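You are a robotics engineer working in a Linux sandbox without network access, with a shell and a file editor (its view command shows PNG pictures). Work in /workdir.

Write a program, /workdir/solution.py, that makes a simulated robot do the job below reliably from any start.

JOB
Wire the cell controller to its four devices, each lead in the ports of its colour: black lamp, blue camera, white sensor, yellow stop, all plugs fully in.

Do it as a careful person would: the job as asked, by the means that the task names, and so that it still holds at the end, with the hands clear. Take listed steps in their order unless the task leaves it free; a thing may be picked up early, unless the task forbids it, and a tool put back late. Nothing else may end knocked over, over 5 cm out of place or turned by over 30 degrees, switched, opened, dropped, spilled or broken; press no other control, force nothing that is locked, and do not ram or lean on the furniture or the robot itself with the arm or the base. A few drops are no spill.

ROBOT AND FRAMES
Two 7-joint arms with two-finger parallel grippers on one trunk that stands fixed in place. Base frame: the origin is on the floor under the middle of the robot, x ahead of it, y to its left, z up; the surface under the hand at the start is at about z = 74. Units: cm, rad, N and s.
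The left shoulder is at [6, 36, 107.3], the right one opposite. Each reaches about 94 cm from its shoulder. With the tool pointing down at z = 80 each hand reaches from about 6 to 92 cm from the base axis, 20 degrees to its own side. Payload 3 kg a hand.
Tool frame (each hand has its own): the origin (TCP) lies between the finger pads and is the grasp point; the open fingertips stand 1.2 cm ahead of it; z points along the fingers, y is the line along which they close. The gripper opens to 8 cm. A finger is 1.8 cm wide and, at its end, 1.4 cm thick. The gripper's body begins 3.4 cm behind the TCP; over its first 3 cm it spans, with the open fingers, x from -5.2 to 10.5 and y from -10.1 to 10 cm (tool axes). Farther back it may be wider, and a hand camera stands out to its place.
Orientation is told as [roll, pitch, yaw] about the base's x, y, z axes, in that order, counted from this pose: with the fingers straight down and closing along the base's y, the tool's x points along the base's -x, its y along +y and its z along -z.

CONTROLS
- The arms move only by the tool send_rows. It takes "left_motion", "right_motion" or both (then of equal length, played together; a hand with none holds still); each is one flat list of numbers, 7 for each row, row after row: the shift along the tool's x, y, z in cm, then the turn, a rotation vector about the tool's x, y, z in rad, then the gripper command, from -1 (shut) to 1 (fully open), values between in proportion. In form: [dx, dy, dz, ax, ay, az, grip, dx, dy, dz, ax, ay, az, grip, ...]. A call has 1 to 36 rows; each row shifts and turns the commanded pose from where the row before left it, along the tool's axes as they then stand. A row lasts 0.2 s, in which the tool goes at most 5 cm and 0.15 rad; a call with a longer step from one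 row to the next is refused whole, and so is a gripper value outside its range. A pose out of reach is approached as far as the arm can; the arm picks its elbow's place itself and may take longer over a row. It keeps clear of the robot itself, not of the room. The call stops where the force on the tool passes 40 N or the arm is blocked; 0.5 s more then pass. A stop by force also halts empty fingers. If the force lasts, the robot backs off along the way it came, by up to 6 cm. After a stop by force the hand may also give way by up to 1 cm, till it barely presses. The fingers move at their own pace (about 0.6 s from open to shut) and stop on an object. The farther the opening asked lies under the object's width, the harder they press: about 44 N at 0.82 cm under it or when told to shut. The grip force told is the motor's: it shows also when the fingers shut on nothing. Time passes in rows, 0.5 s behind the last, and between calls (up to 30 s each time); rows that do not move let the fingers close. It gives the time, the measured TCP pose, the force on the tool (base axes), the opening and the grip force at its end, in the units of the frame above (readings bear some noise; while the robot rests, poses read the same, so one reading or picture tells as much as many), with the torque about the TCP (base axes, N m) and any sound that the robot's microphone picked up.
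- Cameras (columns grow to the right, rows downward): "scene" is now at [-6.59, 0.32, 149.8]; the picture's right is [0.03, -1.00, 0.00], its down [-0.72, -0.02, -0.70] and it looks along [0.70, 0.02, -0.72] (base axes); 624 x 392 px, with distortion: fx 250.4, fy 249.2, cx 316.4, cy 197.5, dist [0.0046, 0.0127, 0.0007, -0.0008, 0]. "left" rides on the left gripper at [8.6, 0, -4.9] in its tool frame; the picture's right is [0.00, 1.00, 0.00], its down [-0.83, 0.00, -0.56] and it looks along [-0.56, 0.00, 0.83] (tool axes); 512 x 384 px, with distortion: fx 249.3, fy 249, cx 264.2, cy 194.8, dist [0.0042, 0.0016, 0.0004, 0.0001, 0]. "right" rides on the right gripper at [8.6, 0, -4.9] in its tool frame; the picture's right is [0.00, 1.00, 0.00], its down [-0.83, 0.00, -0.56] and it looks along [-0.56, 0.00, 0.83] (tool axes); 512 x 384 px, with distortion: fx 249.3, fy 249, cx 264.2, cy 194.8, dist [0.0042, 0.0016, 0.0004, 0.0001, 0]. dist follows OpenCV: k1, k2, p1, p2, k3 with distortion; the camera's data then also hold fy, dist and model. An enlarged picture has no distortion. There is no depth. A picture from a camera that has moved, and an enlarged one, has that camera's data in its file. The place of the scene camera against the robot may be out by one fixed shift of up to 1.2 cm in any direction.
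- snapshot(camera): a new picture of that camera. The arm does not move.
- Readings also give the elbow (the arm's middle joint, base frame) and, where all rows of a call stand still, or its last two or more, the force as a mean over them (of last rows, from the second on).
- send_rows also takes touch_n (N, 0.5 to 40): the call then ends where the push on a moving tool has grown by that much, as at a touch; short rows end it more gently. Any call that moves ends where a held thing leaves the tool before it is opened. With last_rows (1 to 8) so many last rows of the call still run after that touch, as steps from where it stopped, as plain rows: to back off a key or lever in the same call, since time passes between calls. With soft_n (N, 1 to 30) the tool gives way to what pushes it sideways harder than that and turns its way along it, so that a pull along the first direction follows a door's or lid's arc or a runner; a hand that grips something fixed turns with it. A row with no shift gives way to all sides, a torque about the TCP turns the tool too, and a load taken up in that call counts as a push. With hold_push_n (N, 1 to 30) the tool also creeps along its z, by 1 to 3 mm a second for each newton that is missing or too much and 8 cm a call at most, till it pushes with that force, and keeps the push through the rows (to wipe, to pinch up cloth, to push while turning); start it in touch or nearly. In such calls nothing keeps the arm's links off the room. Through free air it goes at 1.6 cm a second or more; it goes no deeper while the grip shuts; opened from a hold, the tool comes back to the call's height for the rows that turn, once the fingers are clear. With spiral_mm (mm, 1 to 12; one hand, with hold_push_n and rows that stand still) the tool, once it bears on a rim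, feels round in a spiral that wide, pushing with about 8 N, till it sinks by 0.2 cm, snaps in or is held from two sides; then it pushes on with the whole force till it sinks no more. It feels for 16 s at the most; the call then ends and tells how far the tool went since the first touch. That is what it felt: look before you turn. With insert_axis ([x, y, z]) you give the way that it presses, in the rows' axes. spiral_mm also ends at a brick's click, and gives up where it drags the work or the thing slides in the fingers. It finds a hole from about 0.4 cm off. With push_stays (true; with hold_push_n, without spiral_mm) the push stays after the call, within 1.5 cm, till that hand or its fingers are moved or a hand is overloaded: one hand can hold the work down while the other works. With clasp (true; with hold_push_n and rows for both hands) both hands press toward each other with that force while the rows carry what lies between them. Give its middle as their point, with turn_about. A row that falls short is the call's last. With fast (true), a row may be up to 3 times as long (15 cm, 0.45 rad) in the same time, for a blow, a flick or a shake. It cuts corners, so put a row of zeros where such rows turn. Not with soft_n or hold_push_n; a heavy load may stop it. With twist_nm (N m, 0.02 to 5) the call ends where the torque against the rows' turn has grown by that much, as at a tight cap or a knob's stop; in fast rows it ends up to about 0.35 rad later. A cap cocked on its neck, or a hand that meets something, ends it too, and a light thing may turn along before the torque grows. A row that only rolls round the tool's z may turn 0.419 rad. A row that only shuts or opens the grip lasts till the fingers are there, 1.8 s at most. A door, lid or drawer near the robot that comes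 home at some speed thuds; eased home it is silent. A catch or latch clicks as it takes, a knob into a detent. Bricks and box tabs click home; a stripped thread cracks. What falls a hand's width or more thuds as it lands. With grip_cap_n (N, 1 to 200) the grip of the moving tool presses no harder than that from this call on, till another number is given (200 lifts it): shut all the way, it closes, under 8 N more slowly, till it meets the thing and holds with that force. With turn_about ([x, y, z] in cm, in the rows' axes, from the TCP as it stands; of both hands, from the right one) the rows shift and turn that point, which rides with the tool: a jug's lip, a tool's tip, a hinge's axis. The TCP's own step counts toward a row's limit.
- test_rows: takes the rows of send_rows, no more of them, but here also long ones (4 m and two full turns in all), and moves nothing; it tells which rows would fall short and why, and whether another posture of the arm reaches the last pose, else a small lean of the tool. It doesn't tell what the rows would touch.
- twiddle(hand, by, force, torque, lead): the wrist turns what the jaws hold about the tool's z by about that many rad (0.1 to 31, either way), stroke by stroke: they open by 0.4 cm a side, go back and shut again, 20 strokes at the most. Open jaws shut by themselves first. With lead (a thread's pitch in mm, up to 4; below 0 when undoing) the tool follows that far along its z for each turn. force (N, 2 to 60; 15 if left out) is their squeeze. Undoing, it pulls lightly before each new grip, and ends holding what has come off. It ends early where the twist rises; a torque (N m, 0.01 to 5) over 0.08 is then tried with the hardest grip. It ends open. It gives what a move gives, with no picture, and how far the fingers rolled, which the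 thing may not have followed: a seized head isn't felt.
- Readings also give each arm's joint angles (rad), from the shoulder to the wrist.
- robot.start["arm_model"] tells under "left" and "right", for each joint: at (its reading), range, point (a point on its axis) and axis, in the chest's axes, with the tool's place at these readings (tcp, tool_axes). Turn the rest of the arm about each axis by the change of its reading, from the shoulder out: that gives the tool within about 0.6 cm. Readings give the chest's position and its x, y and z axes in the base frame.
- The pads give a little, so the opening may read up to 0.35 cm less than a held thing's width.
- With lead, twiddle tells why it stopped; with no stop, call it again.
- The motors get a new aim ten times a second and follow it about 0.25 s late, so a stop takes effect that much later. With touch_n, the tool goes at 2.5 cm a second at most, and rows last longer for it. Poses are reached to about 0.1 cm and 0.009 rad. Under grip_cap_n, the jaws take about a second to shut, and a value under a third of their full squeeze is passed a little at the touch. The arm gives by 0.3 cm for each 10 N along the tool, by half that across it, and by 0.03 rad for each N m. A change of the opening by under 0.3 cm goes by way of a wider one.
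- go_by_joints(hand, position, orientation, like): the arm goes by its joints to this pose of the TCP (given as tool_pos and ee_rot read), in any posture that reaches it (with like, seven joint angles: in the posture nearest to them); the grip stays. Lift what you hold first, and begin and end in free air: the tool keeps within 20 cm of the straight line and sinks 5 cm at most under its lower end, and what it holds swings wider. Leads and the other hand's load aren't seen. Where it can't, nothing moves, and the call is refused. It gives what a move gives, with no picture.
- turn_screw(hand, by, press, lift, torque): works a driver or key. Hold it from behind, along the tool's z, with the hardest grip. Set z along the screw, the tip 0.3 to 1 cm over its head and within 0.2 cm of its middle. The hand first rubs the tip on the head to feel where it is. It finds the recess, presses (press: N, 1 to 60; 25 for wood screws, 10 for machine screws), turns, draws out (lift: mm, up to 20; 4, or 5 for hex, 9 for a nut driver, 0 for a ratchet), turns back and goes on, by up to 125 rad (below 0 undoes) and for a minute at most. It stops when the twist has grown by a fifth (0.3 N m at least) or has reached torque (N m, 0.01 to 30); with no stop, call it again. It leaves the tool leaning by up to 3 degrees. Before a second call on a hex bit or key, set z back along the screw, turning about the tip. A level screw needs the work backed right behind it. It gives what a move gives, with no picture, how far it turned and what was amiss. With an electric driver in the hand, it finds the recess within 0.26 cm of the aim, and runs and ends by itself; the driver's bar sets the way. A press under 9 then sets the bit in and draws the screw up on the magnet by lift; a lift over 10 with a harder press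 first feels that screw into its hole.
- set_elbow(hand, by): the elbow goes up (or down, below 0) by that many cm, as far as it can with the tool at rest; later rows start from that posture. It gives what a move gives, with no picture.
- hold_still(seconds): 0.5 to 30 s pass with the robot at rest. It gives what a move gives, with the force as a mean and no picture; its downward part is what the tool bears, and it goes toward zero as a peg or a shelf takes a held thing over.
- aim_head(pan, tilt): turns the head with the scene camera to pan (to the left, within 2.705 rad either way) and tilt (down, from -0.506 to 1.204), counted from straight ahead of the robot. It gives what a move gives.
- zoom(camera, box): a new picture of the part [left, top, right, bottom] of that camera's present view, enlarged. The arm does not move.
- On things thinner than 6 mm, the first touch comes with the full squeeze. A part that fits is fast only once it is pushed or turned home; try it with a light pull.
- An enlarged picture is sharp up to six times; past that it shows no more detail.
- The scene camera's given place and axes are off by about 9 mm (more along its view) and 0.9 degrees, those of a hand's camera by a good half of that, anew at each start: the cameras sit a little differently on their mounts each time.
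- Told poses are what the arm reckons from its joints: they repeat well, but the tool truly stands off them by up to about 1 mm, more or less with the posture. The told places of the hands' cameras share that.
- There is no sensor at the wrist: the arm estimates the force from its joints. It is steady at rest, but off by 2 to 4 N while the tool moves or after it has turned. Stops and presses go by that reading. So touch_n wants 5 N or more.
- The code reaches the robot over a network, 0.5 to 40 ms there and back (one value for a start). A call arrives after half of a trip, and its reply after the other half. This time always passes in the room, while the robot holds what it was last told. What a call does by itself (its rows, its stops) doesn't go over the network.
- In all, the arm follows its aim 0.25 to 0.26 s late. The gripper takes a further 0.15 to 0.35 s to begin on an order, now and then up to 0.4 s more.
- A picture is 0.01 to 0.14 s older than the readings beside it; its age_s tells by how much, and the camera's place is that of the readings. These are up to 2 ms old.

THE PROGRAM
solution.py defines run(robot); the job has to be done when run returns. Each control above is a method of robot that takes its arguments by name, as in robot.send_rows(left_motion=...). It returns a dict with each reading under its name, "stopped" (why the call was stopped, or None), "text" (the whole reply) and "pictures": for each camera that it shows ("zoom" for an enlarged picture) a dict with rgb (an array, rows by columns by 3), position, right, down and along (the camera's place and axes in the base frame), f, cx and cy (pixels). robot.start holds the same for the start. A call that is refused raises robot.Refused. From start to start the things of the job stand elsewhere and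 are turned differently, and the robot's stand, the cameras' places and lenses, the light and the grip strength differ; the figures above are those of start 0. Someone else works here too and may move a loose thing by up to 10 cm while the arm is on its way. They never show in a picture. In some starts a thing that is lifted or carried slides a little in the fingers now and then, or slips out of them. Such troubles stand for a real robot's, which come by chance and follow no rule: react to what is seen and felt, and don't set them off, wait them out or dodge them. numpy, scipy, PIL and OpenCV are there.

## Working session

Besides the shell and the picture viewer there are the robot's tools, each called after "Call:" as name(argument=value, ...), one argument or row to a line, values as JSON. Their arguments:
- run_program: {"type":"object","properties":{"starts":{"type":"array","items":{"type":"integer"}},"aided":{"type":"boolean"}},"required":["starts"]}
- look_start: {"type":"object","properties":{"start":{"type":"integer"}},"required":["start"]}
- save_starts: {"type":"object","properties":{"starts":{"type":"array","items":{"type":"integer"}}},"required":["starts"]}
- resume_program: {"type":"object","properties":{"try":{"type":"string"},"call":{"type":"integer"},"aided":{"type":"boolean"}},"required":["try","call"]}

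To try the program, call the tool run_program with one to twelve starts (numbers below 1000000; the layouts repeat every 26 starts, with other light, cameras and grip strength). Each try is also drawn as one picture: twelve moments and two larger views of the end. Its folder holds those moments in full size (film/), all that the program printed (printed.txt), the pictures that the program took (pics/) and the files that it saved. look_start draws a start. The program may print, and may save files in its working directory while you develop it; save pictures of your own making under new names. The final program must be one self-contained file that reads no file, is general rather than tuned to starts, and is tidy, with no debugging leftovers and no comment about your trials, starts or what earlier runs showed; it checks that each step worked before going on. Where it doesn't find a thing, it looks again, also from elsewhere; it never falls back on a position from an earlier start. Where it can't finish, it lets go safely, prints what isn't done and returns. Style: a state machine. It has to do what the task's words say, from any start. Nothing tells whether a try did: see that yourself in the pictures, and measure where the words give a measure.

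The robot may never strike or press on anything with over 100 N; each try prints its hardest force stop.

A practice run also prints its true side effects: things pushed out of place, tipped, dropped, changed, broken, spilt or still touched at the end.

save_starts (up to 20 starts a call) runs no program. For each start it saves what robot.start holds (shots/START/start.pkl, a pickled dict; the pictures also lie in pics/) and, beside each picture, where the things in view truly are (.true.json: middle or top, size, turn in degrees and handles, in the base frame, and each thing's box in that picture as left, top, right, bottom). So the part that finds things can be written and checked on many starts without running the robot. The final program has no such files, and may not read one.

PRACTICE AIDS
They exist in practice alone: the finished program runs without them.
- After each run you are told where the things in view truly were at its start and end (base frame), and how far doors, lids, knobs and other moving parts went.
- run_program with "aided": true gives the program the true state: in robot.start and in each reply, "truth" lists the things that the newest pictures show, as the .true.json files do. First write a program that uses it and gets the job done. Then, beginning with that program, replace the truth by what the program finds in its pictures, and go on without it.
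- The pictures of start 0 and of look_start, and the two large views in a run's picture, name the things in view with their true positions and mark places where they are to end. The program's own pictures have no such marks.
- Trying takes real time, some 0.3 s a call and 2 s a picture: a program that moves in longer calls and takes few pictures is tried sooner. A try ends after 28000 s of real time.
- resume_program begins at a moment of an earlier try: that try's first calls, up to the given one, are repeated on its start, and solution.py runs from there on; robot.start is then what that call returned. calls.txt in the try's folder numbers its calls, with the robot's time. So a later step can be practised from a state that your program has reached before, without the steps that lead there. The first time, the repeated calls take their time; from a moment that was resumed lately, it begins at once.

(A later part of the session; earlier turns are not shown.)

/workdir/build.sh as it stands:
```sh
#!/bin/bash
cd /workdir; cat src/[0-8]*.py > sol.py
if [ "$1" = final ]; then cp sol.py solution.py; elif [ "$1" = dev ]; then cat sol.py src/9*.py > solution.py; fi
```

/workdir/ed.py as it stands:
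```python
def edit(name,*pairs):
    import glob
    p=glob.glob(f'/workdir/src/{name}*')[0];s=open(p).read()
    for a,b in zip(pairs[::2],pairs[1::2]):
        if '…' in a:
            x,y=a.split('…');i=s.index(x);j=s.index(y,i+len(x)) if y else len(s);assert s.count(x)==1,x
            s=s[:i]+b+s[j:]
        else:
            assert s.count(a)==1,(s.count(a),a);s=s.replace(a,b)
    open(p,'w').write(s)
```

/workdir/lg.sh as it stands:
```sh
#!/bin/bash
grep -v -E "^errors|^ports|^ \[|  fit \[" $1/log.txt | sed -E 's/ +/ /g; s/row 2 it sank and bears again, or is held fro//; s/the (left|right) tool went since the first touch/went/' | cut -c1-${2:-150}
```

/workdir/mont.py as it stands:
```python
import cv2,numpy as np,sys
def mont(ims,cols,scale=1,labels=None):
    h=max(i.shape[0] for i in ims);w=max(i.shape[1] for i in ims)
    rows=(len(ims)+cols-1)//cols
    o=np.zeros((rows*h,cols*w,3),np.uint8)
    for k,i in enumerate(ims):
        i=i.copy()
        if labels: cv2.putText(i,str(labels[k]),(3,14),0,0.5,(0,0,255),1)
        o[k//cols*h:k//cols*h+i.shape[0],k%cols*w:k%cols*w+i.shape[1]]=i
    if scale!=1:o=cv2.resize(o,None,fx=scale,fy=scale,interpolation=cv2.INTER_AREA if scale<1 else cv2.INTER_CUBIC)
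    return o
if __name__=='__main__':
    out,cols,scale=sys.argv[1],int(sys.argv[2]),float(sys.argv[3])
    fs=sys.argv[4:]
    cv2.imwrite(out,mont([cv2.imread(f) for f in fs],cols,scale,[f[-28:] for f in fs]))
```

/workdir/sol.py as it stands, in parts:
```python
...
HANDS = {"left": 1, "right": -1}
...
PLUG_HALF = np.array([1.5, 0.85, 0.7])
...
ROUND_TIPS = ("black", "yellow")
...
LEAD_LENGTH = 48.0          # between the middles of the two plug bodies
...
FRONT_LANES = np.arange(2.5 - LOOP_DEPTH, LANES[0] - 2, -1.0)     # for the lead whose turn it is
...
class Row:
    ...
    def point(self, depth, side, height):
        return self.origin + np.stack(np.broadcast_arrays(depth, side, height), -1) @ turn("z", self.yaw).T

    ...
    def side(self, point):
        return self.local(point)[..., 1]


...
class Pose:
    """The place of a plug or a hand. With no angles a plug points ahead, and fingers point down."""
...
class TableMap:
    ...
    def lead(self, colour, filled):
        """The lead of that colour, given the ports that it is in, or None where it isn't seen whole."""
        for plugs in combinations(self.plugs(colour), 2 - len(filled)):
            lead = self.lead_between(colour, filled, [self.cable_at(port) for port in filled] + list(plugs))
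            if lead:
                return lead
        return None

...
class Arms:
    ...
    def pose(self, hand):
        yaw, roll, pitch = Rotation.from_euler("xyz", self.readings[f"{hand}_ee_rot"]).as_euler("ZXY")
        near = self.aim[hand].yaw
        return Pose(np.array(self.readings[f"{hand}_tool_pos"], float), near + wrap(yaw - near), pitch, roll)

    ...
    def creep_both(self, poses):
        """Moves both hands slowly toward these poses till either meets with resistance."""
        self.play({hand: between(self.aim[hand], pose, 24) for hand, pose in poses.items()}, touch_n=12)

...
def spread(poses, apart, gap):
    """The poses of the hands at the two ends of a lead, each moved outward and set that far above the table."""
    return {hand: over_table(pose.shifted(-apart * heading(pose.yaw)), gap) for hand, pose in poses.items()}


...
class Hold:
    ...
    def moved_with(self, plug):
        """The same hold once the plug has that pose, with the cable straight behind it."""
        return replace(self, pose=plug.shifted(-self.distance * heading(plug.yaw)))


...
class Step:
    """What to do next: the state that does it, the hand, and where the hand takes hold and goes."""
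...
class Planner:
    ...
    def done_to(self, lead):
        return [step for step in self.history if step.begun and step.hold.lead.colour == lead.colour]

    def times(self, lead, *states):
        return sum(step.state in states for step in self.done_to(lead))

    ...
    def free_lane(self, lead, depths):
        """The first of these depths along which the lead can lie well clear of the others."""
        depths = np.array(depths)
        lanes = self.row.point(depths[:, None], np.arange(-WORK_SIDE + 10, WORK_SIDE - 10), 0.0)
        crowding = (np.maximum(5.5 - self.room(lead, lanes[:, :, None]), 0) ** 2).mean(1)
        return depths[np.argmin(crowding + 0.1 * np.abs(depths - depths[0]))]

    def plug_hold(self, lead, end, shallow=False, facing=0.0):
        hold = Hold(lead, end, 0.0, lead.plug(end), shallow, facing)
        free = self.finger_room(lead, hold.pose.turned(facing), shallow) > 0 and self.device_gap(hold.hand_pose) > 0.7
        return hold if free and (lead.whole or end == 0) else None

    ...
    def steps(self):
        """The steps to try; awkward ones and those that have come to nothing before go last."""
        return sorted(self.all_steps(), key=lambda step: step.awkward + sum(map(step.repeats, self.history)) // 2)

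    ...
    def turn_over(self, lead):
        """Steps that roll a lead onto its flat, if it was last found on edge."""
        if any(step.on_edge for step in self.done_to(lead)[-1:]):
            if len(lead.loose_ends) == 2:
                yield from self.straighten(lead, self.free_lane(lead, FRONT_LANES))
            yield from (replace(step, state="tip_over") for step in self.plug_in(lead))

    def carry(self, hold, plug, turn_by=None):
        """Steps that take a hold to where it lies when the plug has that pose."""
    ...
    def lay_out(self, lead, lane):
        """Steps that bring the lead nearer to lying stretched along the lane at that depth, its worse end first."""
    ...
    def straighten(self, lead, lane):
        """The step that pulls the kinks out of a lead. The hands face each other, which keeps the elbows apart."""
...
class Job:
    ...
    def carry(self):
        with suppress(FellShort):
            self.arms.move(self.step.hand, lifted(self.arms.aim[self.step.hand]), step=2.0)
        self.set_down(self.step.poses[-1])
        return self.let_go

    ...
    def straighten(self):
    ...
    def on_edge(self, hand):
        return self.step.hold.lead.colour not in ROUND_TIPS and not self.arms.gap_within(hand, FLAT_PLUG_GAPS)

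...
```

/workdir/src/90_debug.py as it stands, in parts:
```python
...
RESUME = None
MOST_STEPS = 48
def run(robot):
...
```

```bash
cd /workdir && ./lg.sh runs/048_start410 170; python3 mont.py v/a.png 5 0.56 runs/048_start410/map*.png
```

```text
#7 t=964 plug_in blue left d=0.0 [54.93 20.13 0.86] -> [74.73 19.92 0. ] 
 gap 1.35 z 75.63
#22 t=983 straighten blue left d=0.0 [54.93 20.13 0.86] -> [53.43 24.63 -1.57] 
 gap 1.35 z 75.63
 gap 1.35 z 75.72
 #40 row 14 changed by as much as was asked; the c {} [53.33, 24.76, 78.4] [-0.5, -4.5, -0.2]
 #43 miss [ 0.04 -0.29 0.07 -3.08 3.08 -0.16] [0.005, 0.948, 0.056, 1.539, 0.579, 2.199, -1.154] []
 #44 miss [ 0.08 -0.34 -0.02 3.13 3.15 -0.16] [0.003, 0.949, 0.056, 1.538, 0.578, 2.197, -1.157] []
 elbows [28.19, 33.5, 131.08] [36.51, -35.42, 119.02] 1.32 1.35 2.335 1.538
 gap 1.32 z 75.8
 #47 miss [-0.35 0.24 0.35 0.45 0.46 0.2 ] [-1.246, 1.724, 0.986, 2.82, 2.861, 1.881, -2.22] ['joint 2, 5 at its end']
 #48 miss [-0.34 0.23 0.35 0.45 0.46 0.2 ] [-1.246, 1.724, 0.986, 2.82, 2.861, 1.881, -2.22] []
!! roll_over: an arm fell short of its aim
 #54 miss [ 3.07 -14.11 -17.98 -1.4 -0.2 0. ] [0.047, 0.22, 0.045, 2.456, 0.834, 0.546, -2.131] ['joint 2, 5 at its end']
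 #55 miss [ 3.07 -14.1 -17.99 -1.4 -0.2 0. ] [0.049, 0.22, 0.045, 2.454, 0.831, 0.546, -2.131] []
#60 t=1058 carry blue right d=0.0 [48.34 18.13 2.25] -> [53.39 19.24 1.5 ] 
 gap 1.35 z 75.7
#76 t=1082 rake blue right d=4.0 [ 52.04 -22.36 0. ] -> [ 48.04 -22.36 0. ] 
 no reach left hand: row 8 (row 8: the arm is stretched; short by 3.0 cm and 0.087 rad; another posture of the arm reaches 
#86 t=1099 draw_out blue left d=0.0 [53.94 18.93 1.81] -> [53.38 36.24 1.5 ] B<W 
 gap 1.35 z 75.73
!! Not done: these plugs are not fully in: white, white, blue, blue, black, black.
```

View /workdir/v/a.png

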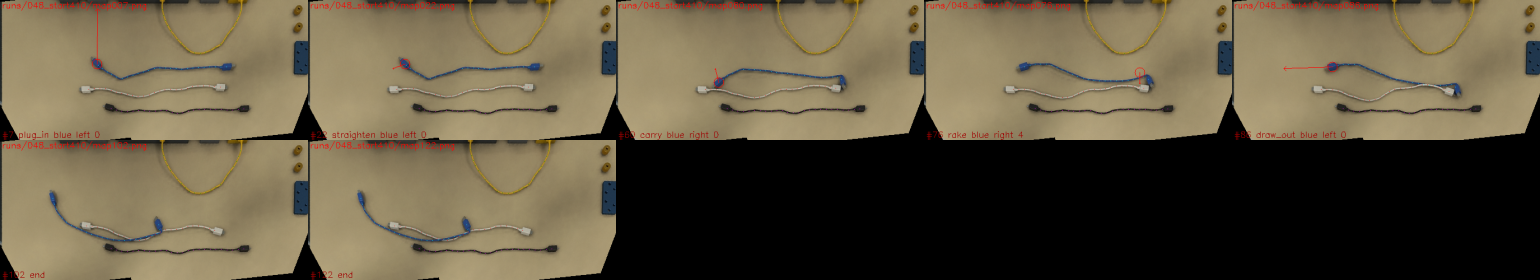

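```bash
cd /workdir; cat > e1.py <<'EOF'
from ed import edit
edit('70',
'''        self.arms.creep_both(spread(self.arms.aim, -0.15, 0.4))…    def plug_in''',
'''        self.arms.creep_both(spread(self.arms.aim, -0.15, 0.7))
        return self.let_go

''',
'''        self.step.on_edge = self.on_edge(hand)
        if self.step.on_edge:
            return self.let_go
''', '''        if not flat and port.colour not in ROUND_TIPS:
            return self.tip_over
''',
'''        """Twists the lead with one hand till it rolls over."""
        hand, start = self.step.hand, self.arms.aim[self.step.hand]
''', '''        """A flat plug that lies on its edge doesn't fit its port: the lead is twisted till it rolls over."""
        hand, start = self.step.hand, self.arms.aim[self.step.hand]
        self.step.state = "tip_over"
''',
'''    def on_edge(self, hand):…    def to_press''', '',
'carry, draw_out, straighten, tip_over or plug_in -> let_go', 'carry, draw_out, straighten or plug_in (-> tip_over) -> let_go')
edit('00', '''ROLL = 1.65…

# The arms''', '''TWIST = 0.8                 # a roll and a yaw of this much turn a lead over by a quarter''')
edit('60', '''    def turn_over(self, lead):…    def carry(self, hold, plug''', '',
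'''            yield from self.turn_over(lead)
''', '',
'''            tidy = self.lay_out(lead, self.free_lane(lead, FRONT_LANES))
''', '''            lane = self.free_lane(lead, FRONT_LANES)
            if [step.state for step in self.done_to(lead)[-2:]] == ["tip_over"] * 2:
                yield from self.straighten(lead, lane)      # a kink can keep it from rolling over
            tidy = self.lay_out(lead, lane)
''',
'''        sides = self.row.side(lead.line[[0, -1]])…    def bring_round''',
'''        sides, steps = self.row.side(lead.line[[0, -1]]), []
        for (hand, way), end in zip(HANDS.items(), np.argsort(-sides)):
            hold = self.plug_hold(lead, end, False, -way * np.pi) or self.plug_hold(lead, end, True, -way * np.pi)
            plug = Pose(self.row.point(lane, way * LEAD_LENGTH / 2, PLUG_HALF[2]), self.row.yaw + way * np.pi / 2)
            if hold and abs(hold.pose.yaw - plug.yaw) < np.pi / 2:
                steps.append(Step("straighten", hand, hold, [hold.moved_with(plug).hand_pose]))
        if len(steps) == 2 and np.ptp(sides) > 0.7 * LEAD_LENGTH and not any(map(lead.lies_under, self.leads)):
            yield replace(steps[0], partner=steps[1])

''')
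edit('90', '''            if name == 'send_rows' and k.get('grip_cap_n') == 200…            if name == 'go_by_joints':''', '')
EOF
python3 e1.py; ./build.sh dev; diff -r src_036 src | grep -v '^[0-9]' | cut -c1-130 | head -220; awk 'length>120' sol.py
```

```text
diff -r src_036/00_head.py src/00_head.py
> FRONT_LANES = np.arange(2.5 - LOOP_DEPTH, LANES[0] - 2, -1.0)     # for the lead whose turn it is
< FINGER_HALF_WIDTH = 0.9
< FINGER_TIP = 1.2
diff -r src_036/10_geometry.py src/10_geometry.py
<         return self.local(point)[1]
---
>         return self.local(point)[..., 1]
> 
>     def turned(self, angle):
>         return replace(self, yaw=self.yaw + angle)
diff -r src_036/50_arms.py src/50_arms.py
>     def creep_both(self, poses):
>         """Moves both hands slowly toward these poses till either meets with resistance."""
>         self.play({hand: between(self.aim[hand], pose, 24) for hand, pose in poses.items()}, touch_n=12)
> 
diff -r src_036/60_plan.py src/60_plan.py
<     (2.1, 10.2, 3.4), (-2.1, 10.2, 3.4), (5.2, 3.0, 4.5), (-9.5, 2.2, 4.9), (-11.1, 2.2, 7.0), (0.9, 2.9, -1.2))])
---
>     (2.1, 10.2, 3.4), (-2.1, 10.2, 3.4), (5.2, 3.0, 4.5), (-9.5, 2.2, 4.9), (-11.1, 2.2, 7.0),
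>     (0.9, 2.9, -1.2), (-0.9, 2.9, -1.2))])
<     """The pose raised or lowered until the fingertips are that far above the table."""
<     drop = FINGER_TIP * np.cos(pose.pitch) + FINGER_HALF_WIDTH * abs(np.sin(pose.pitch))
<     return replace(pose, position=at_height(pose.position, TABLE_Z + gap + drop))
---
>     """The hand's pose raised or lowered until its lowest corner is that far above the table."""
>     return pose.shifted((TABLE_Z + gap - pose.points(HAND_CORNERS)[:, 2].min()) * UP)
> 
> 
> def spread(poses, apart, gap):
>     """The poses of the hands at the two ends of a lead, each moved outward and set that far above the table."""
>     return {hand: over_table(pose.shifted(-apart * heading(pose.yaw)), gap) for hand, pose in poses.items()}
>     facing: float = 0.0     # the hand's yaw against the plug's
<         return over_table(hold_on(self.pose), 0.65) if self.shallow else hold_on(self.pose)
---
>         return over_table(hold_on(self.pose.turned(self.facing)), 0.65 if self.shallow else 0.24)
>     partner: "Step" = None      # what the other hand does, if both are needed
>     on_edge: bool = False       # it found a flat plug on its edge, which doesn't fit the port
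<     def moves_of(self, lead):
<         return sum(step.state == "carry" and step.begun and step.hold.lead.colour == lead.colour
<                    for step in self.history)
---
>     def done_to(self, lead):
>         return [step for step in self.history if step.begun and step.hold.lead.colour == lead.colour]
> 
>     def times(self, lead, *states):
>         return sum(step.state in states for step in self.done_to(lead))
<     def plug_hold(self, lead, end, shallow=False):
<         hold = Hold(lead, end, 0.0, lead.plug(end), shallow)
<         free = self.finger_room(lead, hold.pose, shallow) > 0 and self.device_gap(hold.hand_pose) > 0.7
---
>     def plug_hold(self, lead, end, shallow=False, facing=0.0):
>         hold = Hold(lead, end, 0.0, lead.plug(end), shallow, facing)
>         free = self.finger_room(lead, hold.pose.turned(facing), shallow) > 0 and self.device_gap(hold.hand_pose) > 0.7
<         movable = [lead for lead in waiting if self.moves_of(lead) < MOST_MOVES]
---
>         movable = [lead for lead in waiting if self.times(lead, "carry", "draw_out", "straighten") < MOST_MOVES]
<             if lead.lies_under(other) and other.lies_under(lead) and self.moves_of(lead) >= 2:
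---
>             if lead.lies_under(other) and other.lies_under(lead) and self.times(lead, "draw_out") >= 2:
<             tidy = self.lay_out(lead, self.free_lane(lead, np.arange(-LOOP_DEPTH + 2.5, LANES[0] - 2, -1.0)))
---
>             lane = self.free_lane(lead, FRONT_LANES)
>             if [step.state for step in self.done_to(lead)[-2:]] == ["tip_over"] * 2:
>                 yield from self.straighten(lead, lane)      # a kink can keep it from rolling over
>             tidy = self.lay_out(lead, lane)
>         if not any(faults):
>             yield from self.straighten(lead, lane)
<         holds = self.holds(lead, 0, 1)
---
>         holds = [hold for hold in self.holds(lead, 0, 1) if hold.distance < 7]     # farther in, the cable would kink
<                 yield Step("carry", hand, start, [Pose(above, start.pose.yaw / 2, -0.7),
<                                                   *(Pose(point, plug.yaw, -0.7) for point in (*away, top)),
<                                                   hold.moved_with(plug).hand_pose])
---
>                 yield Step("draw_out", hand, start, [Pose(above, start.pose.yaw / 2, -0.7),
>                                                      *(Pose(point, plug.yaw, -0.7) for point in (*away, top)),
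>                                                      hold.moved_with(plug).hand_pose])
> 
>     def straighten(self, lead, lane):
>         """The step that pulls the kinks out of a lead. The hands face each other, which keeps the elbows apart."""
>         sides, steps = self.row.side(lead.line[[0, -1]]), []
>         for (hand, way), end in zip(HANDS.items(), np.argsort(-sides)):
>             hold = self.plug_hold(lead, end, False, -way * np.pi) or self.plug_hold(lead, end, True, -way * np.pi)
>             plug = Pose(self.row.point(lane, way * LEAD_LENGTH / 2, PLUG_HALF[2]), self.row.yaw + way * np.pi / 2)
>             if hold and abs(hold.pose.yaw - plug.yaw) < np.pi / 2:
>                 steps.append(Step("straighten", hand, hold, [hold.moved_with(plug).hand_pose]))
>         if len(steps) == 2 and np.ptp(sides) > 0.7 * LEAD_LENGTH and not any(map(lead.lies_under, self.leads)):
>             yield replace(steps[0], partner=steps[1])
diff -r src_036/70_job.py src/70_job.py
<     choose_step -> take_hold -> carry, or plug_in (-> tip_over) -> let_go -> survey
---
>     choose_step -> take_hold -> carry, draw_out, straighten or plug_in (-> tip_over) -> let_go -> survey
<         spread, shots = 13 + 3 * self.tries["calibration"], []
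---
>         apart, shots = 13 + 3 * self.tries["calibration"], []
<             self.arms.move_cameras({hand: Pose(row.point(depth, side + spread * way, height), *angles)
---
>             self.arms.move_cameras({hand: Pose(row.point(depth, side + apart * way, height), *angles)
<         hand, hold = self.step.hand, self.step.hold
<         above = hold.hand_pose.shifted(HOVER * UP)
<         self.arms.opening[hand] = OPENING
<         self.arms.move(hand, above, above)
<         if not hold.distance:
<             view = self.arms.zoom(hand, hold.pose.points([(0, -5, 0), (0, 5, 0)]))
<             plug = fit_plug(view, hold.lead.colour, hold.pose)
<             if plug is None:
<                 raise Setback(f"the {hold.lead.colour} plug isn't where it was seen")
<             hold.pose = plug
<         self.arms.move(hand, hold.hand_pose.shifted(2.5 * UP))
<         self.arms.approach(hand, hold.hand_pose, -UP)
<         self.step.begun = self.arms.grip_cable(hand) if hold.distance else self.arms.grip_plug(hand)
<         if not self.step.begun:
<             self.arms.set_opening(hand, OPENING)
<             raise Setback(f"the fingers did not shut on the {hold.lead.colour} lead alone")
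<         return self.plug_in if self.step.state == "plug_in" else self.carry
---
>         for step in filter(None, (self.step, self.step.partner)):
>             self.reach_for(step.hand, step.hold)
>             if not (self.arms.grip_cable if step.hold.distance else self.arms.grip_plug)(step.hand):
>                 raise Setback(f"the fingers did not shut on the {step.hold.lead.colour} lead alone")
>         self.step.begun = True
>         return getattr(self, self.step.state)
>         with suppress(FellShort):
>             self.arms.move(self.step.hand, lifted(self.arms.aim[self.step.hand]), step=2.0)
>         self.set_down(self.step.poses[-1])
>         return self.let_go
> 
>     def draw_out(self):
>     def straighten(self):
>         goals = {step.hand: step.poses[-1] for step in (self.step, self.step.partner)}
>         self.arms.move_both(spread(self.arms.aim, -1.0, HOVER))
>         self.arms.move_both(spread(goals, -2.0, HOVER))
>         self.arms.move_both(spread(goals, -1.0, 3.0))
>         self.arms.creep_both(spread(goals, 2.5, 3.0))
>         self.arms.creep_both(spread(self.arms.aim, -0.15, 0.7))
>         return self.let_go
> 
>         self.step.state = "tip_over"
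<             low = replace(self.clear_of_devices(start, LOOP_DEPTH), roll=twist)
<             low = low.shifted((TABLE_Z + 1 - low.points(HAND_CORNERS)[:, 2].min()) * UP)
---
>             low = over_table(replace(self.clear_of_devices(start, LOOP_DEPTH), roll=twist), 1.0)
<         if self.step and self.step.begun and self.arms.holds(self.step.hand):
---
>         if self.step and self.step.begun and self.step.partner:
>             with suppress(Setback, self.robot.Refused):
>                 self.arms.creep_both(spread(self.arms.aim, 0.0, 1.2))
>         elif self.step and self.step.begun and self.arms.holds(self.step.hand):
<         return self.arms.reaches(step.hand, above, step.hold.hand_pose, above, *step.poses)
---
>         return (self.arms.reaches(step.hand, above, step.hold.hand_pose, above, *step.poses)
>                 and (step.partner is None or self.in_reach(step.partner)))
> 
>     def reach_for(self, hand, hold):
>         """Sets the open fingers down around the hold, after a close look if it is a plug."""
>         above = hold.hand_pose.shifted(HOVER * UP)
>         self.arms.opening[hand] = OPENING
>         self.arms.move(hand, above, above)
>         if not hold.distance:
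>             view = self.arms.zoom(hand, hold.pose.points([(0, -5, 0), (0, 5, 0)]))
>             plug = fit_plug(view, hold.lead.colour, hold.pose)
>             if plug is None:
>                 raise Setback(f"the {hold.lead.colour} plug isn't where it was seen")
>             hold.pose = plug
>         self.arms.move(hand, hold.hand_pose.shifted(2.5 * UP))
>         self.arms.approach(hand, hold.hand_pose, -UP)
diff -r src_036/90_debug.py src/90_debug.py
<             if st: LOG('#%d t=%.0f' % (SPY.n, SPY.t), st.state + '^' * (len(st.poses) > 2), st.hold.lead.colour, st.hand, 'd=%.1
---
>             if st: LOG('#%d t=%.0f' % (SPY.n, SPY.t), st.state, st.hold.lead.colour, st.hand, 'd=%.1f' % st.hold.distance, 'shal
```

```bash
cd /workdir && cat > e1.py <<'EOF'
from ed import edit
edit('60', '''    on_edge: bool = False       # it found a flat plug on its edge, which doesn't fit the port
''', '', '''    """What to do next: the state that does it, the hand, and where the hand takes hold and goes."""
    state: str
''', '''    """What to do next, with which hand, and where the hand takes hold and goes."""
    kind: str
''', '''    def times(self, lead, *states):
        return sum(step.state in states for''', '''    def times(self, lead, *kinds):
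        return sum(step.kind in kinds for''')
edit('70', '''    def carry(self):…        *way, goal''', '''    def carry(self):
''', '''        return getattr(self, self.step.state)
''', '''        return {"plug_in": self.plug_in, "straighten": self.straighten}.get(self.step.kind, self.carry)
''', 'carry, draw_out, straighten or', 'carry, straighten or')
EOF
python3 e1.py; sed -i 's/step\.state/step.kind/g; s/st\.state/st.kind/' src/*.py; sed -i 's/^MOST_STEPS = 48/MOST_STEPS = 50/' src/90_debug.py; ./build.sh dev; python3 -m pyflakes sol.py 2>&1 | head; python3 -c "import sol"
```

```text
python3.13: No module named pyflakes
```

Call:
run_program(
  starts=[384,436,462,488,514,540,566,592],
)

```text
start 384: the program ran to its end; ended at 658 s after 374 calls; force stops 0; side effects: none; picture: runs/049_start384/film.png
truly, at the start (base frame, cm): yellow lead middle [49.8, 5.8, 74.3]; yellow plug middle [48.0, 30.7, 74.7], turned 4.0 degrees; yellow plug middle [51.3, -19.1, 74.7], turned -176.0 degrees; blue lead middle [69.6, 10.7, 74.3]; blue plug middle [67.5, 34.7, 74.7], turned 5.0 degrees; blue plug middle [71.9, -13.4, 74.7], turned -175.0 degrees; black lead middle [68.4, -7.2, 74.3]; black plug middle [62.8, 16.1, 74.7], turned 13.0 degrees; black plug middle [73.8, -30.6, 74.7], turned -167.0 degrees; white lead middle [67.4, -1.0, 74.3]; white plug middle [69.6, 22.8, 74.7], turned -5.0 degrees; white plug middle [65.5, -24.9, 74.7], turned 175.0 degrees
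truly, at the end (base frame, cm): yellow lead middle [64.5, -16.4, 76.2]; yellow plug middle [76.5, -3.0, 78.0], turned -91.0 degrees; yellow plug middle [76.5, -30.0, 78.0], turned -91.0 degrees; blue lead middle [63.4, 13.9, 75.7]; blue plug middle [75.6, 20.0, 78.0], turned -90.0 degrees; blue plug middle [75.6, 8.7, 78.0], turned -90.0 degrees; black lead middle [64.5, 16.7, 76.1]; black plug middle [75.5, 30.0, 78.0], turned -90.0 degrees; black plug middle [75.5, 3.0, 78.0], turned -90.0 degrees; white lead middle [63.0, -14.6, 76.0]; white plug middle [75.4, -8.7, 78.0], turned 90.0 degrees; white plug middle [75.4, -20.0, 78.0], turned 90.0 degrees; palm cover middle [57.0, -52.9, 74.4], turned -2.0 degrees; thumb nut middle [67.5, -51.5, 74.7], turned 90.0 degrees; gripper palm middle [55.7, -65.0, 76.0], turned -87.0 degrees; thumb nut middle [73.7, -51.5, 74.7], turned 90.0 degrees
carry: stopped in row 4 (left hand): the held thing left the tool; the commanded pose is now the mea
All eight plugs are in.
steps 18 setbacks 1

start 436: the program ran to its end; ended at 878 s after 493 calls; force stops 0; side effects: none; picture: runs/049_start436/film.png
truly, at the start (base frame, cm): yellow lead middle [49.8, 5.8, 74.3]; yellow plug middle [48.0, 30.8, 74.7], turned 4.0 degrees; yellow plug middle [51.3, -19.1, 74.7], turned -176.0 degrees; blue lead middle [69.6, 10.7, 74.3]; blue plug middle [67.5, 34.7, 74.7], turned 5.0 degrees; blue plug middle [72.0, -13.4, 74.7], turned -175.0 degrees; black lead middle [68.4, -7.2, 74.3]; black plug middle [62.8, 16.1, 74.7], turned 13.0 degrees; black plug middle [73.8, -30.6, 74.7], turned -167.0 degrees; white lead middle [67.4, -1.0, 74.3]; white plug middle [69.6, 22.8, 74.7], turned -5.0 degrees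; white plug middle [65.5, -24.9, 74.7], turned 175.0 degrees; thumb nut middle [67.5, -51.5, 74.7], turned 90.0 degrees; palm cover middle [57.0, -52.9, 74.4], turned -2.0 degrees
truly, at the end (base frame, cm): yellow lead middle [64.4, -16.4, 76.6]; yellow plug middle [76.5, -3.0, 78.0], turned -90.0 degrees; yellow plug middle [76.5, -30.0, 78.0], turned -90.0 degrees; blue lead middle [63.4, 14.7, 75.7]; blue plug middle [75.6, 20.0, 78.0], turned -90.0 degrees; blue plug middle [75.6, 8.7, 78.0], turned -90.0 degrees; black lead middle [64.7, 16.7, 76.2]; black plug middle [75.5, 3.0, 78.0], turned -90.0 degrees; black plug middle [75.5, 30.0, 78.0], turned -90.0 degrees; white lead middle [63.3, -14.9, 76.3]; white plug middle [75.4, -19.9, 78.0], turned 90.0 degrees; white plug middle [75.4, -8.6, 78.0], turned 90.0 degrees; palm cover middle [57.0, -52.9, 74.4], turned -2.0 degrees; thumb nut middle [67.5, -51.5, 74.7], turned 90.0 degrees; gripper palm middle [55.7, -65.0, 76.0], turned -87.0 degrees; thumb nut middle [73.7, -51.5, 74.7], turned 90.0 degrees
All eight plugs are in.
steps 24 setbacks 0

start 462: the program ran to its end; ended at 739 s after 410 calls; force stops 0; side effects: none; picture: runs/049_start462/film.png
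truly, at the start (base frame, cm): yellow lead middle [49.8, 5.8, 74.3]; yellow plug middle [48.0, 30.7, 74.7], turned 4.0 degrees; yellow plug middle [51.3, -19.1, 74.7], turned -176.0 degrees; blue lead middle [69.6, 10.7, 74.3]; blue plug middle [67.5, 34.7, 74.7], turned 5.0 degrees; blue plug middle [71.9, -13.4, 74.7], turned -175.0 degrees; black lead middle [68.4, -7.2, 74.3]; black plug middle [62.8, 16.1, 74.7], turned 13.0 degrees; black plug middle [73.8, -30.6, 74.7], turned -167.0 degrees; white lead middle [67.4, -1.0, 74.3]; white plug middle [69.6, 22.8, 74.7], turned -5.0 degrees; white plug middle [65.5, -24.9, 74.7], turned 175.0 degrees; thumb nut middle [67.5, -51.5, 74.7], turned 90.0 degrees; palm cover middle [57.0, -52.9, 74.4], turned -2.0 degrees; thumb nut middle [73.7, -51.5, 74.7], turned 90.0 degrees
truly, at the end (base frame, cm): yellow lead middle [64.4, -16.5, 76.8]; yellow plug middle [76.5, -3.0, 78.0], turned -90.0 degrees; yellow plug middle [76.5, -30.0, 78.0], turned -90.0 degrees; blue lead middle [63.4, 14.6, 75.6]; blue plug middle [75.6, 20.0, 77.9], turned -90.0 degrees; blue plug middle [75.6, 8.7, 78.0], turned -90.0 degrees; black lead middle [64.5, 16.5, 76.1]; black plug middle [75.5, 30.0, 78.0], turned -90.0 degrees; black plug middle [75.5, 3.0, 78.0], turned -89.0 degrees; white lead middle [63.1, -14.8, 76.3]; white plug middle [75.4, -20.0, 78.0], turned 90.0 degrees; white plug middle [75.4, -8.7, 78.0], turned 90.0 degrees; palm cover middle [57.0, -52.9, 74.4], turned -2.0 degrees; thumb nut middle [67.5, -51.5, 74.7], turned 90.0 degrees; gripper palm middle [55.7, -65.0, 76.0], turned -87.0 degrees; thumb nut middle [73.7, -51.5, 74.7], turned 90.0 degrees
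All eight plugs are in.
steps 18 setbacks 0

start 488: the program ran to its end; ended at 636 s after 363 calls; force stops 0; side effects: none; picture: runs/049_start488/film.png
truly, at the start (base frame, cm): yellow lead middle [49.8, 5.8, 74.3]; yellow plug middle [48.0, 30.8, 74.7], turned 4.0 degrees; yellow plug middle [51.3, -19.1, 74.7], turned -176.0 degrees; blue lead middle [69.6, 10.7, 74.3]; blue plug middle [67.5, 34.7, 74.7], turned 5.0 degrees; blue plug middle [72.0, -13.4, 74.7], turned -175.0 degrees; black lead middle [68.4, -7.2, 74.3]; black plug middle [62.8, 16.1, 74.7], turned 13.0 degrees; black plug middle [73.8, -30.6, 74.7], turned -167.0 degrees; white lead middle [67.4, -1.0, 74.3]; white plug middle [69.6, 22.8, 74.7], turned -5.0 degrees; white plug middle [65.5, -24.9, 74.7], turned 175.0 degrees; palm cover middle [57.0, -52.9, 74.4], turned -2.0 degrees
truly, at the end (base frame, cm): yellow lead middle [64.5, -16.5, 76.3]; yellow plug middle [76.5, -3.0, 78.0], turned -90.0 degrees; yellow plug middle [76.5, -30.0, 78.0], turned -90.0 degrees; blue lead middle [63.4, 14.7, 75.7]; blue plug middle [75.6, 20.0, 78.0], turned -90.0 degrees; blue plug middle [75.6, 8.7, 78.0], turned -90.0 degrees; black lead middle [64.5, 16.6, 76.2]; black plug middle [75.5, 30.0, 78.0], turned -90.0 degrees; black plug middle [75.5, 3.0, 78.0], turned -90.0 degrees; white lead middle [63.3, -14.6, 75.7]; white plug middle [75.4, -8.6, 78.0], turned -90.0 degrees; white plug middle [75.5, -19.9, 78.0], turned -90.0 degrees; palm cover middle [57.0, -52.9, 74.4], turned -2.0 degrees; thumb nut middle [67.5, -51.5, 74.7], turned 90.0 degrees; gripper palm middle [55.7, -65.0, 76.0], turned -87.0 degrees; thumb nut middle [73.7, -51.5, 74.7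], turned 90.0 degrees
All eight plugs are in.
steps 16 setbacks 0

start 514: the program ran to its end; ended at 616 s after 352 calls; force stops 0; side effects: none; picture: runs/049_start514/film.png
truly, at the start (base frame, cm): yellow lead middle [49.8, 5.8, 74.3]; yellow plug middle [48.0, 30.7, 74.7], turned 4.0 degrees; yellow plug middle [51.3, -19.1, 74.7], turned -176.0 degrees; blue lead middle [69.6, 10.7, 74.3]; blue plug middle [67.5, 34.7, 74.7], turned 5.0 degrees; blue plug middle [71.9, -13.4, 74.7], turned -175.0 degrees; black lead middle [68.4, -7.2, 74.3]; black plug middle [62.8, 16.1, 74.7], turned 13.0 degrees; black plug middle [73.8, -30.6, 74.7], turned -167.0 degrees; white lead middle [67.4, -1.0, 74.3]; white plug middle [69.6, 22.8, 74.7], turned -5.0 degrees; white plug middle [65.5, -24.9, 74.7], turned 175.0 degrees; thumb nut middle [67.5, -51.5, 74.7], turned 90.0 degrees; thumb nut middle [73.7, -51.5, 74.7], turned 90.0 degrees; palm cover middle [57.0, -52.9, 74.4], turned -2.0 degrees
truly, at the end (base frame, cm): yellow lead middle [64.4, -16.6, 76.7]; yellow plug middle [76.5, -3.0, 78.0], turned -90.0 degrees; yellow plug middle [76.5, -30.0, 78.0], turned -91.0 degrees; blue lead middle [63.4, 14.6, 75.7]; blue plug middle [75.6, 20.0, 78.0], turned -90.0 degrees; blue plug middle [75.6, 8.7, 78.0], turned -90.0 degrees; black lead middle [64.5, 16.6, 76.2]; black plug middle [75.5, 30.0, 78.1], turned -90.0 degrees; black plug middle [75.5, 3.0, 78.0], turned -90.0 degrees; white lead middle [63.0, -14.5, 76.3]; white plug middle [75.4, -20.0, 78.0], turned 90.0 degrees; white plug middle [75.4, -8.7, 77.9], turned 90.0 degrees; palm cover middle [57.0, -52.9, 74.4], turned -2.0 degrees; thumb nut middle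 [67.5, -51.5, 74.7], turned 90.0 degrees; gripper palm middle [55.7, -65.0, 76.0], turned -87.0 degrees; thumb nut middle [73.7, -51.5, 74.7], turned 90.0 degrees
All eight plugs are in.
steps 16 setbacks 0

start 540: the program ran to its end; ended at 772 s after 446 calls; force stops 0; side effects: none; picture: runs/049_start540/film.png
truly, at the start (base frame, cm): yellow lead middle [49.8, 5.8, 74.3]; yellow plug middle [48.0, 30.7, 74.7], turned 4.0 degrees; yellow plug middle [51.3, -19.1, 74.7], turned -176.0 degrees; blue lead middle [69.6, 10.7, 74.3]; blue plug middle [67.5, 34.7, 74.7], turned 5.0 degrees; blue plug middle [71.9, -13.4, 74.7], turned -175.0 degrees; black lead middle [68.4, -7.2, 74.3]; black plug middle [62.8, 16.1, 74.7], turned 13.0 degrees; black plug middle [73.8, -30.6, 74.7], turned -167.0 degrees; white lead middle [67.4, -1.0, 74.3]; white plug middle [69.6, 22.8, 74.7], turned -5.0 degrees; white plug middle [65.5, -24.9, 74.7], turned 175.0 degrees; thumb nut middle [67.5, -51.5, 74.7], turned 90.0 degrees
truly, at the end (base frame, cm): yellow lead middle [64.4, -16.6, 76.9]; yellow plug middle [76.5, -3.0, 78.0], turned -90.0 degrees; yellow plug middle [76.5, -30.0, 78.0], turned -90.0 degrees; blue lead middle [63.4, 14.6, 75.7]; blue plug middle [75.6, 20.0, 78.0], turned -90.0 degrees; blue plug middle [75.6, 8.7, 78.0], turned -90.0 degrees; black lead middle [64.5, 16.6, 76.1]; black plug middle [75.5, 30.0, 78.0], turned -91.0 degrees; black plug middle [75.5, 3.0, 78.0], turned -90.0 degrees; white lead middle [63.1, -14.4, 76.5]; white plug middle [75.4, -20.0, 78.0], turned 90.0 degrees; white plug middle [75.4, -8.7, 78.0], turned 90.0 degrees; palm cover middle [57.0, -52.9, 74.4], turned -2.0 degrees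; thumb nut middle [67.5, -51.5, 74.7], turned 90.0 degrees; gripper palm middle [55.7, -65.0, 76.0], turned -87.0 degrees; thumb nut middle [73.7, -51.5, 74.7], turned 90.0 degrees
All eight plugs are in.
steps 21 setbacks 0

start 566: the program ran to its end; ended at 633 s after 376 calls; force stops 1, the hardest at 40 N; side effects: none; picture: runs/049_start566/film.png
truly, at the start (base frame, cm): yellow lead middle [49.8, 5.8, 74.3]; yellow plug middle [48.0, 30.7, 74.7], turned 4.0 degrees; yellow plug middle [51.3, -19.1, 74.7], turned -176.0 degrees; blue lead middle [69.6, 10.7, 74.3]; blue plug middle [67.5, 34.7, 74.7], turned 5.0 degrees; blue plug middle [71.9, -13.4, 74.7], turned -175.0 degrees; black lead middle [68.4, -7.2, 74.3]; black plug middle [62.8, 16.1, 74.7], turned 13.0 degrees; black plug middle [73.8, -30.6, 74.7], turned -167.0 degrees; white lead middle [67.4, -1.0, 74.3]; white plug middle [69.6, 22.8, 74.7], turned -5.0 degrees; white plug middle [65.5, -24.9, 74.7], turned 175.0 degrees; palm cover middle [57.0, -52.9, 74.4], turned -2.0 degrees
truly, at the end (base frame, cm): yellow lead middle [64.3, -16.6, 76.9]; yellow plug middle [76.5, -3.0, 78.0], turned -90.0 degrees; yellow plug middle [76.5, -30.0, 78.0], turned -90.0 degrees; blue lead middle [63.4, 14.6, 75.7]; blue plug middle [75.6, 20.0, 78.0], turned -90.0 degrees; blue plug middle [75.6, 8.7, 78.0], turned -89.0 degrees; black lead middle [64.5, 16.6, 76.2]; black plug middle [75.5, 30.0, 78.1], turned -90.0 degrees; black plug middle [75.5, 3.0, 78.0], turned -90.0 degrees; white lead middle [63.0, -14.3, 76.6]; white plug middle [75.4, -20.0, 78.0], turned 90.0 degrees; white plug middle [75.4, -8.7, 78.0], turned 90.0 degrees; palm cover middle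 [57.0, -52.9, 74.4], turned -2.0 degrees; thumb nut middle [67.5, -51.5, 74.7], turned 90.0 degrees; gripper palm middle [55.7, -65.0, 76.0], turned -87.0 degrees; thumb nut middle [73.7, -51.5, 74.7], turned 90.0 degrees
All eight plugs are in.
steps 17 setbacks 0

start 592: the program ran to its end; ended at 889 s after 527 calls; force stops 0; side effects: none; picture: runs/049_start592/film.png
truly, at the start (base frame, cm): yellow lead middle [49.8, 5.8, 74.3]; yellow plug middle [48.0, 30.7, 74.7], turned 4.0 degrees; yellow plug middle [51.3, -19.1, 74.7], turned -176.0 degrees; blue lead middle [69.6, 10.7, 74.3]; blue plug middle [67.5, 34.7, 74.7], turned 5.0 degrees; blue plug middle [71.9, -13.4, 74.7], turned -175.0 degrees; black lead middle [68.4, -7.2, 74.3]; black plug middle [62.8, 16.1, 74.7], turned 13.0 degrees; black plug middle [73.8, -30.6, 74.7], turned -167.0 degrees; white lead middle [67.4, -1.0, 74.3]; white plug middle [69.6, 22.8, 74.7], turned -5.0 degrees; white plug middle [65.5, -24.9, 74.7], turned 175.0 degrees
truly, at the end (base frame, cm): yellow lead middle [64.4, -16.5, 76.6]; yellow plug middle [76.5, -3.0, 78.0], turned -90.0 degrees; yellow plug middle [76.5, -30.0, 78.0], turned -90.0 degrees; blue lead middle [63.4, 14.6, 75.7]; blue plug middle [75.6, 20.0, 78.0], turned -90.0 degrees; blue plug middle [75.6, 8.7, 78.0], turned -90.0 degrees; black lead middle [64.5, 16.6, 76.1]; black plug middle [75.5, 30.0, 78.0], turned -90.0 degrees; black plug middle [75.5, 3.0, 78.0], turned -90.0 degrees; white lead middle [63.2, -14.7, 76.2]; white plug middle [75.4, -20.0, 78.0], turned 90.0 degrees; white plug middle [75.4, -8.7, 78.0], turned 90.0 degrees; palm cover middle [57.0, -52.9, 74.4], turned -2.0 degrees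; thumb nut middle [67.5, -51.5, 74.7], turned 90.0 degrees; gripper palm middle [55.7, -65.0, 76.0], turned -87.0 degrees; thumb nut middle [73.7, -51.5, 74.7], turned 90.0 degrees
take_hold: the black plug isn't where it was seen
take_hold: the black plug isn't where it was seen
All eight plugs are in.
steps 26 setbacks 2
```

```bash
cd /workdir && cp -r src src_049; for s in 436 592 566; do echo == $s; ./lg.sh runs/049_start$s 125; done; grep -l "leant\|hardest press" runs/049*/log.txt runs/036*/log.txt runs/035*/log.txt runs/033*/log.txt; grep -c thud runs/049*/log.txt runs/036*/log.txt | tr '\n' ' '; grep -h "straighten\|tip_over" runs/049*/log.txt | cut -c1-100
```

```text
== 436
#24 t=29 carry yellow right d=0.0 [ 51.38 -17.95 -1.47] -> [ 38.93 -19.27 -1.5 ] K<W B<W W<K 
#41 t=60 carry yellow left d=0.0 [48.1 27.05 1.23] -> [38.85 28.63 1.5 ] K<W B<W 
#57 t=83 draw_out black left d=0.0 [62.92 16.07 1.73] -> [45.34 36.34 1.5 ] K<W B<W W<K 
#74 t=121 carry black left d=0.0 [45.68 37.24 1.45] -> [51.84 36.35 1.5 ] W<K Y<W 
#90 t=143 draw_out white left d=0.0 [51.94 3.45 0. ] -> [45.34 36.34 1.5 ] W<K Y<W 
 #98 None {'heard': 'thud'} [45.59, -6.88, 125.97] [1.9, -1.9, -3.2]
#107 t=184 carry white left d=0.0 [45.48 37.84 1.09] -> [51.84 33.35 1.5 ] K<W Y<KW 
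 gap 1.35 z 75.75
#123 t=206 carry white right d=0.0 shallow [46.94 4.04 0.64] -> [ 51.93 -15.25 -1.5 ] K<W Y<KW 
 gap 1.35 z 76.11
#140 t=237 draw_out black left d=0.0 [59.95 -1.73 -0.31] -> [45.34 36.34 1.5 ] K<W Y<K 
 no reach left hand: row 8 (row 8: the arm is stretched; short by 2.2 cm and 0.07 rad; another posture of the arm reaches t
#158 t=276 draw_out white left d=0.0 [49.9 27.25 1.38] -> [51.84 36.35 1.5 ] W<K 
 gap 1.35 z 75.7
#175 t=309 carry black right d=14.5 [45.22 4.21 -1.26] -> [44.43 -1.5 -1.5 ] 
#190 t=333 carry black right d=0.0 [ 49.37 -14.95 -1.16] -> [ 45.43 -16.96 -1.5 ] 
#208 t=356 straighten white left d=0.0 [52.68 37.85 1.64] -> [51.91 24.75 -1.57] 
 gap 1.35 z 75.77
 gap 1.35 z 75.69
 #226 row 14 changed by as much as was asked; the c {} [51.89, 24.84, 78.39] [0.3, -5.7, -0.3]
#235 t=401 rake blue left d=4.0 [69.42 30.48 0. ] -> [60.9 30.46 0. ] 
#243 t=413 rake blue right d=4.0 [73.3 -7.84 0. ] -> [60.96 -7.86 0. ] 
#251 t=426 plug_in blue left d=0.0 [59.29 34.87 1.86] -> [74.71 20.07 0. ] 
#268 t=456 plug_in blue left d=0.0 [ 59.78 -17.33 -1.42] -> [74.73 8.78 0. ] 
#286 t=488 plug_in white right d=0.0 [ 52.39 -24.35 -1.31] -> [ 74.78 -19.88 0. ] 
 gap 1.35 z 75.75
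#296 tip_over
#303 t=522 plug_in white right d=0.0 [ 52.19 -25.55 -1.81] -> [ 74.78 -19.88 0. ] 
#321 t=554 carry white right d=6.0 [54.33 9.36 1.58] -> [52.81 8.3 2.09] 
#335 t=575 plug_in white right d=0.0 [49.92 13.45 2.04] -> [74.76 -8.59 0. ] 
#353 t=611 plug_in black left d=0.0 [45.5 29.84 1.5 ] -> [74.7 30.06 0. ] 
#371 t=643 plug_in black left d=0.0 [47.15 -3.16 -1.95] -> [74.74 3.09 0. ] 
#389 t=678 plug_in yellow right d=0.0 [ 39.38 -18.37 -1.57] -> [ 74.8 -29.89 0. ] 
#407 t=712 plug_in yellow right d=0.0 [43.74 2.24 1.98] -> [74.75 -2.9 0. ] 
!! All eight plugs are in.
== 592
#24 t=28 carry yellow right d=0.0 [ 51.32 -18.12 -1.45] -> [ 38.87 -19.22 -1.5 ] K<W B<W W<K 
#41 t=57 carry yellow left d=0.0 [47.92 27.08 1.24] -> [38.87 28.68 1.5 ] K<W B<W W<K 
#57 t=80 draw_out black left d=0.0 [62.92 16.07 1.71] -> [45.38 36.38 1.5 ] K<W B<W W<K 
#75 t=118 straighten black left d=0.0 [45.72 37.68 1.38] -> [45.42 24.78 -1.57] W<K Y<KW 
 fit None moved None 0.1s
!! take_hold: the black plug isn't where it was seen
#93 t=145 straighten black left d=0.0 [45.92 37.68 1.33] -> [45.42 24.78 -1.57] W<K Y<KW 
 fit None moved None 0.0s
!! take_hold: the black plug isn't where it was seen
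#110 t=171 carry black right d=0.0 [47.52 -6.72 -0.71] -> [ 45.37 -15.23 -1.5 ] W<K Y<KW 
 no reach left hand: row 9 (row 9: the arm is stretched; short by 1.0 cm and 0.157 rad; another posture of the arm reaches 
#128 t=199 draw_out white left d=0.0 [ 53.12 -10.12 -1.12] -> [51.88 36.38 1.5 ] W<K Y<W 
#145 t=237 carry black left d=0.0 [44.72 31.28 1.44] -> [51.87 30.58 1.5 ] 
#161 t=258 carry black right d=0.0 [ 47.72 -15.72 -1.29] -> [ 51.87 -19.23 -1.5 ] W<K 
#178 t=282 draw_out white left d=0.0 [51.72 37.48 1.14] -> [45.38 36.38 1.5 ] W<K 
#196 t=317 carry white left d=0.0 [45.32 37.68 1.31] -> [51.88 36.38 1.5 ] K<W Y<W 
#213 t=340 straighten white left d=0.0 [51.93 38.08 1.17] -> [51.92 24.78 -1.57] K<W 
 #231 row 18 changed by as much as was asked; the c {} [51.83, 25.59, 78.42] [0.5, -6.0, -0.5]
 #232 row 23 changed by as much as was asked; the c {} [51.9, 25.41, 77.04] [0.6, -1.5, 2.7]
#240 t=385 carry black right d=4.0 [ 50. -17.32 -1.15] -> [ 45.14 -16.93 -1.5 ] 
#255 t=407 carry black left d=6.0 [49.25 20.28 1.34] -> [45. 22.59 1.5 ] 
#269 t=426 carry white right d=0.0 [ 54.32 -25.32 -1.57] -> [ 51.87 -25.93 -1.5 ] 
#286 t=454 rake blue left d=4.0 [69.48 30.68 -0. ] -> [60.92 30.68 -0. ] 
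#295 t=467 rake blue right d=4.0 [73.12 -7.41 -0. ] -> [60.92 -7.41 -0. ] 
#303 t=480 plug_in blue left d=0.0 [59.12 35.27 1.89] -> [74.72 20.11 -0. ] 
#320 t=510 plug_in blue left d=0.0 [ 59.52 -17.13 -1.36] -> [74.72 8.78 -0. ] 
#338 t=544 plug_in white right d=0.0 [ 52.32 -26.92 -1.6 ] -> [ 74.72 -19.97 -0. ] 
#356 t=575 carry white right d=5.5 [53.52 9.83 1.58] -> [52.55 8.69 2.09] 
#370 t=596 plug_in white right d=0.0 [50.32 13.48 1.87] -> [74.72 -8.66 -0. ] 
#388 t=628 plug_in black left d=0.0 [46.32 28.68 1.29] -> [74.72 30.14 -0. ] 
#406 t=659 plug_in black left d=0.0 [46.52 -3.72 -1.85] -> [74.72 3.07 -0. ] 
#424 t=694 plug_in yellow right d=0.0 [ 38.72 -18.52 -1.64] -> [ 74.72 -29.94 -0. ] 
#442 t=727 plug_in yellow right d=0.0 [43.72 2.08 1.98] -> [74.72 -2.94 -0. ] 
!! All eight plugs are in.
== 566
#24 t=29 carry yellow right d=0.0 [ 51.21 -18.29 -1.47] -> [ 38.96 -19.4 -1.5 ] K<W B<W W<K 
#41 t=58 carry yellow left d=0.0 [47.79 26.51 1.24] -> [38.94 28.31 1.5 ] K<W B<W W<K 
#57 t=81 draw_out black left d=0.0 [62.99 15.91 1.71] -> [45.44 36.21 1.5 ] K<W B<W W<K 
 #63 row 1 passed its limit at 40 N (the readings {} [62.82, 15.15, 75.82] [0.7, 0.5, 0.5]
#74 t=118 carry black left d=0.0 [45.59 36.91 1.47] -> [51.94 36.21 1.5 ] W<K Y<W 
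#91 t=140 straighten black left d=0.0 [51.99 36.91 1.4 ] -> [51.99 24.61 -1.57] W<K Y<W 
 #109 row 18 changed by as much as was asked; the c {} [51.88, 25.27, 78.39] [0.3, -6.2, 0.1]
#118 t=186 carry white left d=0.0 [50.2 8.51 0.23] -> [45.44 19.21 1.5 ] Y<W 
#134 t=209 carry white right d=12.0 [36.06 -9.91 -0.9 ] -> [ 44.66 -17.02 -1.5 ] Y<W 
#149 t=231 rake blue left d=4.0 [69.55 30.52 0. ] -> [60.99 30.52 0. ] 
#158 t=244 rake blue right d=4.0 [73.22 -7.77 0. ] -> [61. -7.77 0. ] 
#166 t=257 plug_in blue left d=0.0 [59.19 34.71 1.89] -> [74.79 19.95 0. ] 
#183 t=285 plug_in blue left d=0.0 [ 59.41 -17.49 -1.4 ] -> [74.8 8.61 0. ] 
#201 t=316 plug_in black left d=0.0 [51.99 23.31 1.43] -> [74.79 29.98 0. ] 
#219 t=346 plug_in black left d=0.0 [51.4 -6.69 -1.7 ] -> [74.8 2.9 0. ] 
#237 t=378 plug_in white right d=0.0 [ 44.01 -28.89 -1.83] -> [ 74.81 -20.11 0. ] 
#255 t=408 plug_in white right d=0.0 [47.4 11.91 1.9 ] -> [74.8 -8.81 0. ] 
#273 t=440 plug_in yellow right d=0.0 [ 39.01 -19.1 -1.48] -> [ 74.81 -30.07 0. ] 
#291 t=473 plug_in yellow right d=0.0 [43.4 1.71 2. ] -> [74.8 -3.11 0. ] 
!! All eight plugs are in.
runs/049_start384/log.txt:0 runs/049_start436/log.txt:1 runs/049_start462/log.txt:0 runs/049_start488/log.txt:0 runs/049_start514/log.txt:0 runs/049_start540/log.txt:0 runs/049_start566/log.txt:0 runs/049_start592/log.txt:0 runs/036_start391/log.txt:0 runs/036_start392/log.txt:0 runs/036_start393/log.txt:0 runs/036_start394/log.txt:0 runs/036_start399/log.txt:0 runs/036_start403/log.txt:0 runs/036_start406/log.txt:0 runs/036_start407/log.txt:0 runs/036_start409/log.txt:0 runs/036_start410/log.txt:1 runs/036_start411/log.txt:0 runs/036_start413/log.txt:0 #192 tip_over
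#208 t=356 straighten white left d=0.0  [52.68 37.85  1.64] -> [51.91 24.75 -1.57]  
#296 tip_over
#93 t=151 straighten white left d=0.0  [52.02  9.22  1.14] -> [52.02 24.72 -1.57] K<W 
#156 t=266 straighten white left d=0.0  [51.63  2.22  0.55] -> [52.02 24.72 -1.57] K<W 
#192 t=307 straighten black left d=0.0  [51.33 27.85  1.31] -> [51.93 24.75 -1.57]  
#91 t=140 straighten black left d=0.0  [51.99 36.91  1.4 ] -> [51.99 24.61 -1.57] W<K Y<W 
#75 t=118 straighten black left d=0.0  [45.72 37.68  1.38] -> [45.42 24.78 -1.57] W<K Y<KW 
#93 t=145 straighten black left d=0.0  [45.92 37.68  1.33] -> [45.42 24.78 -1.57] W<K Y<KW 
#213 t=340 straighten white left d=0.0  [51.93 38.08  1.17] -> [51.92 24.78 -1.57] K<W 
```

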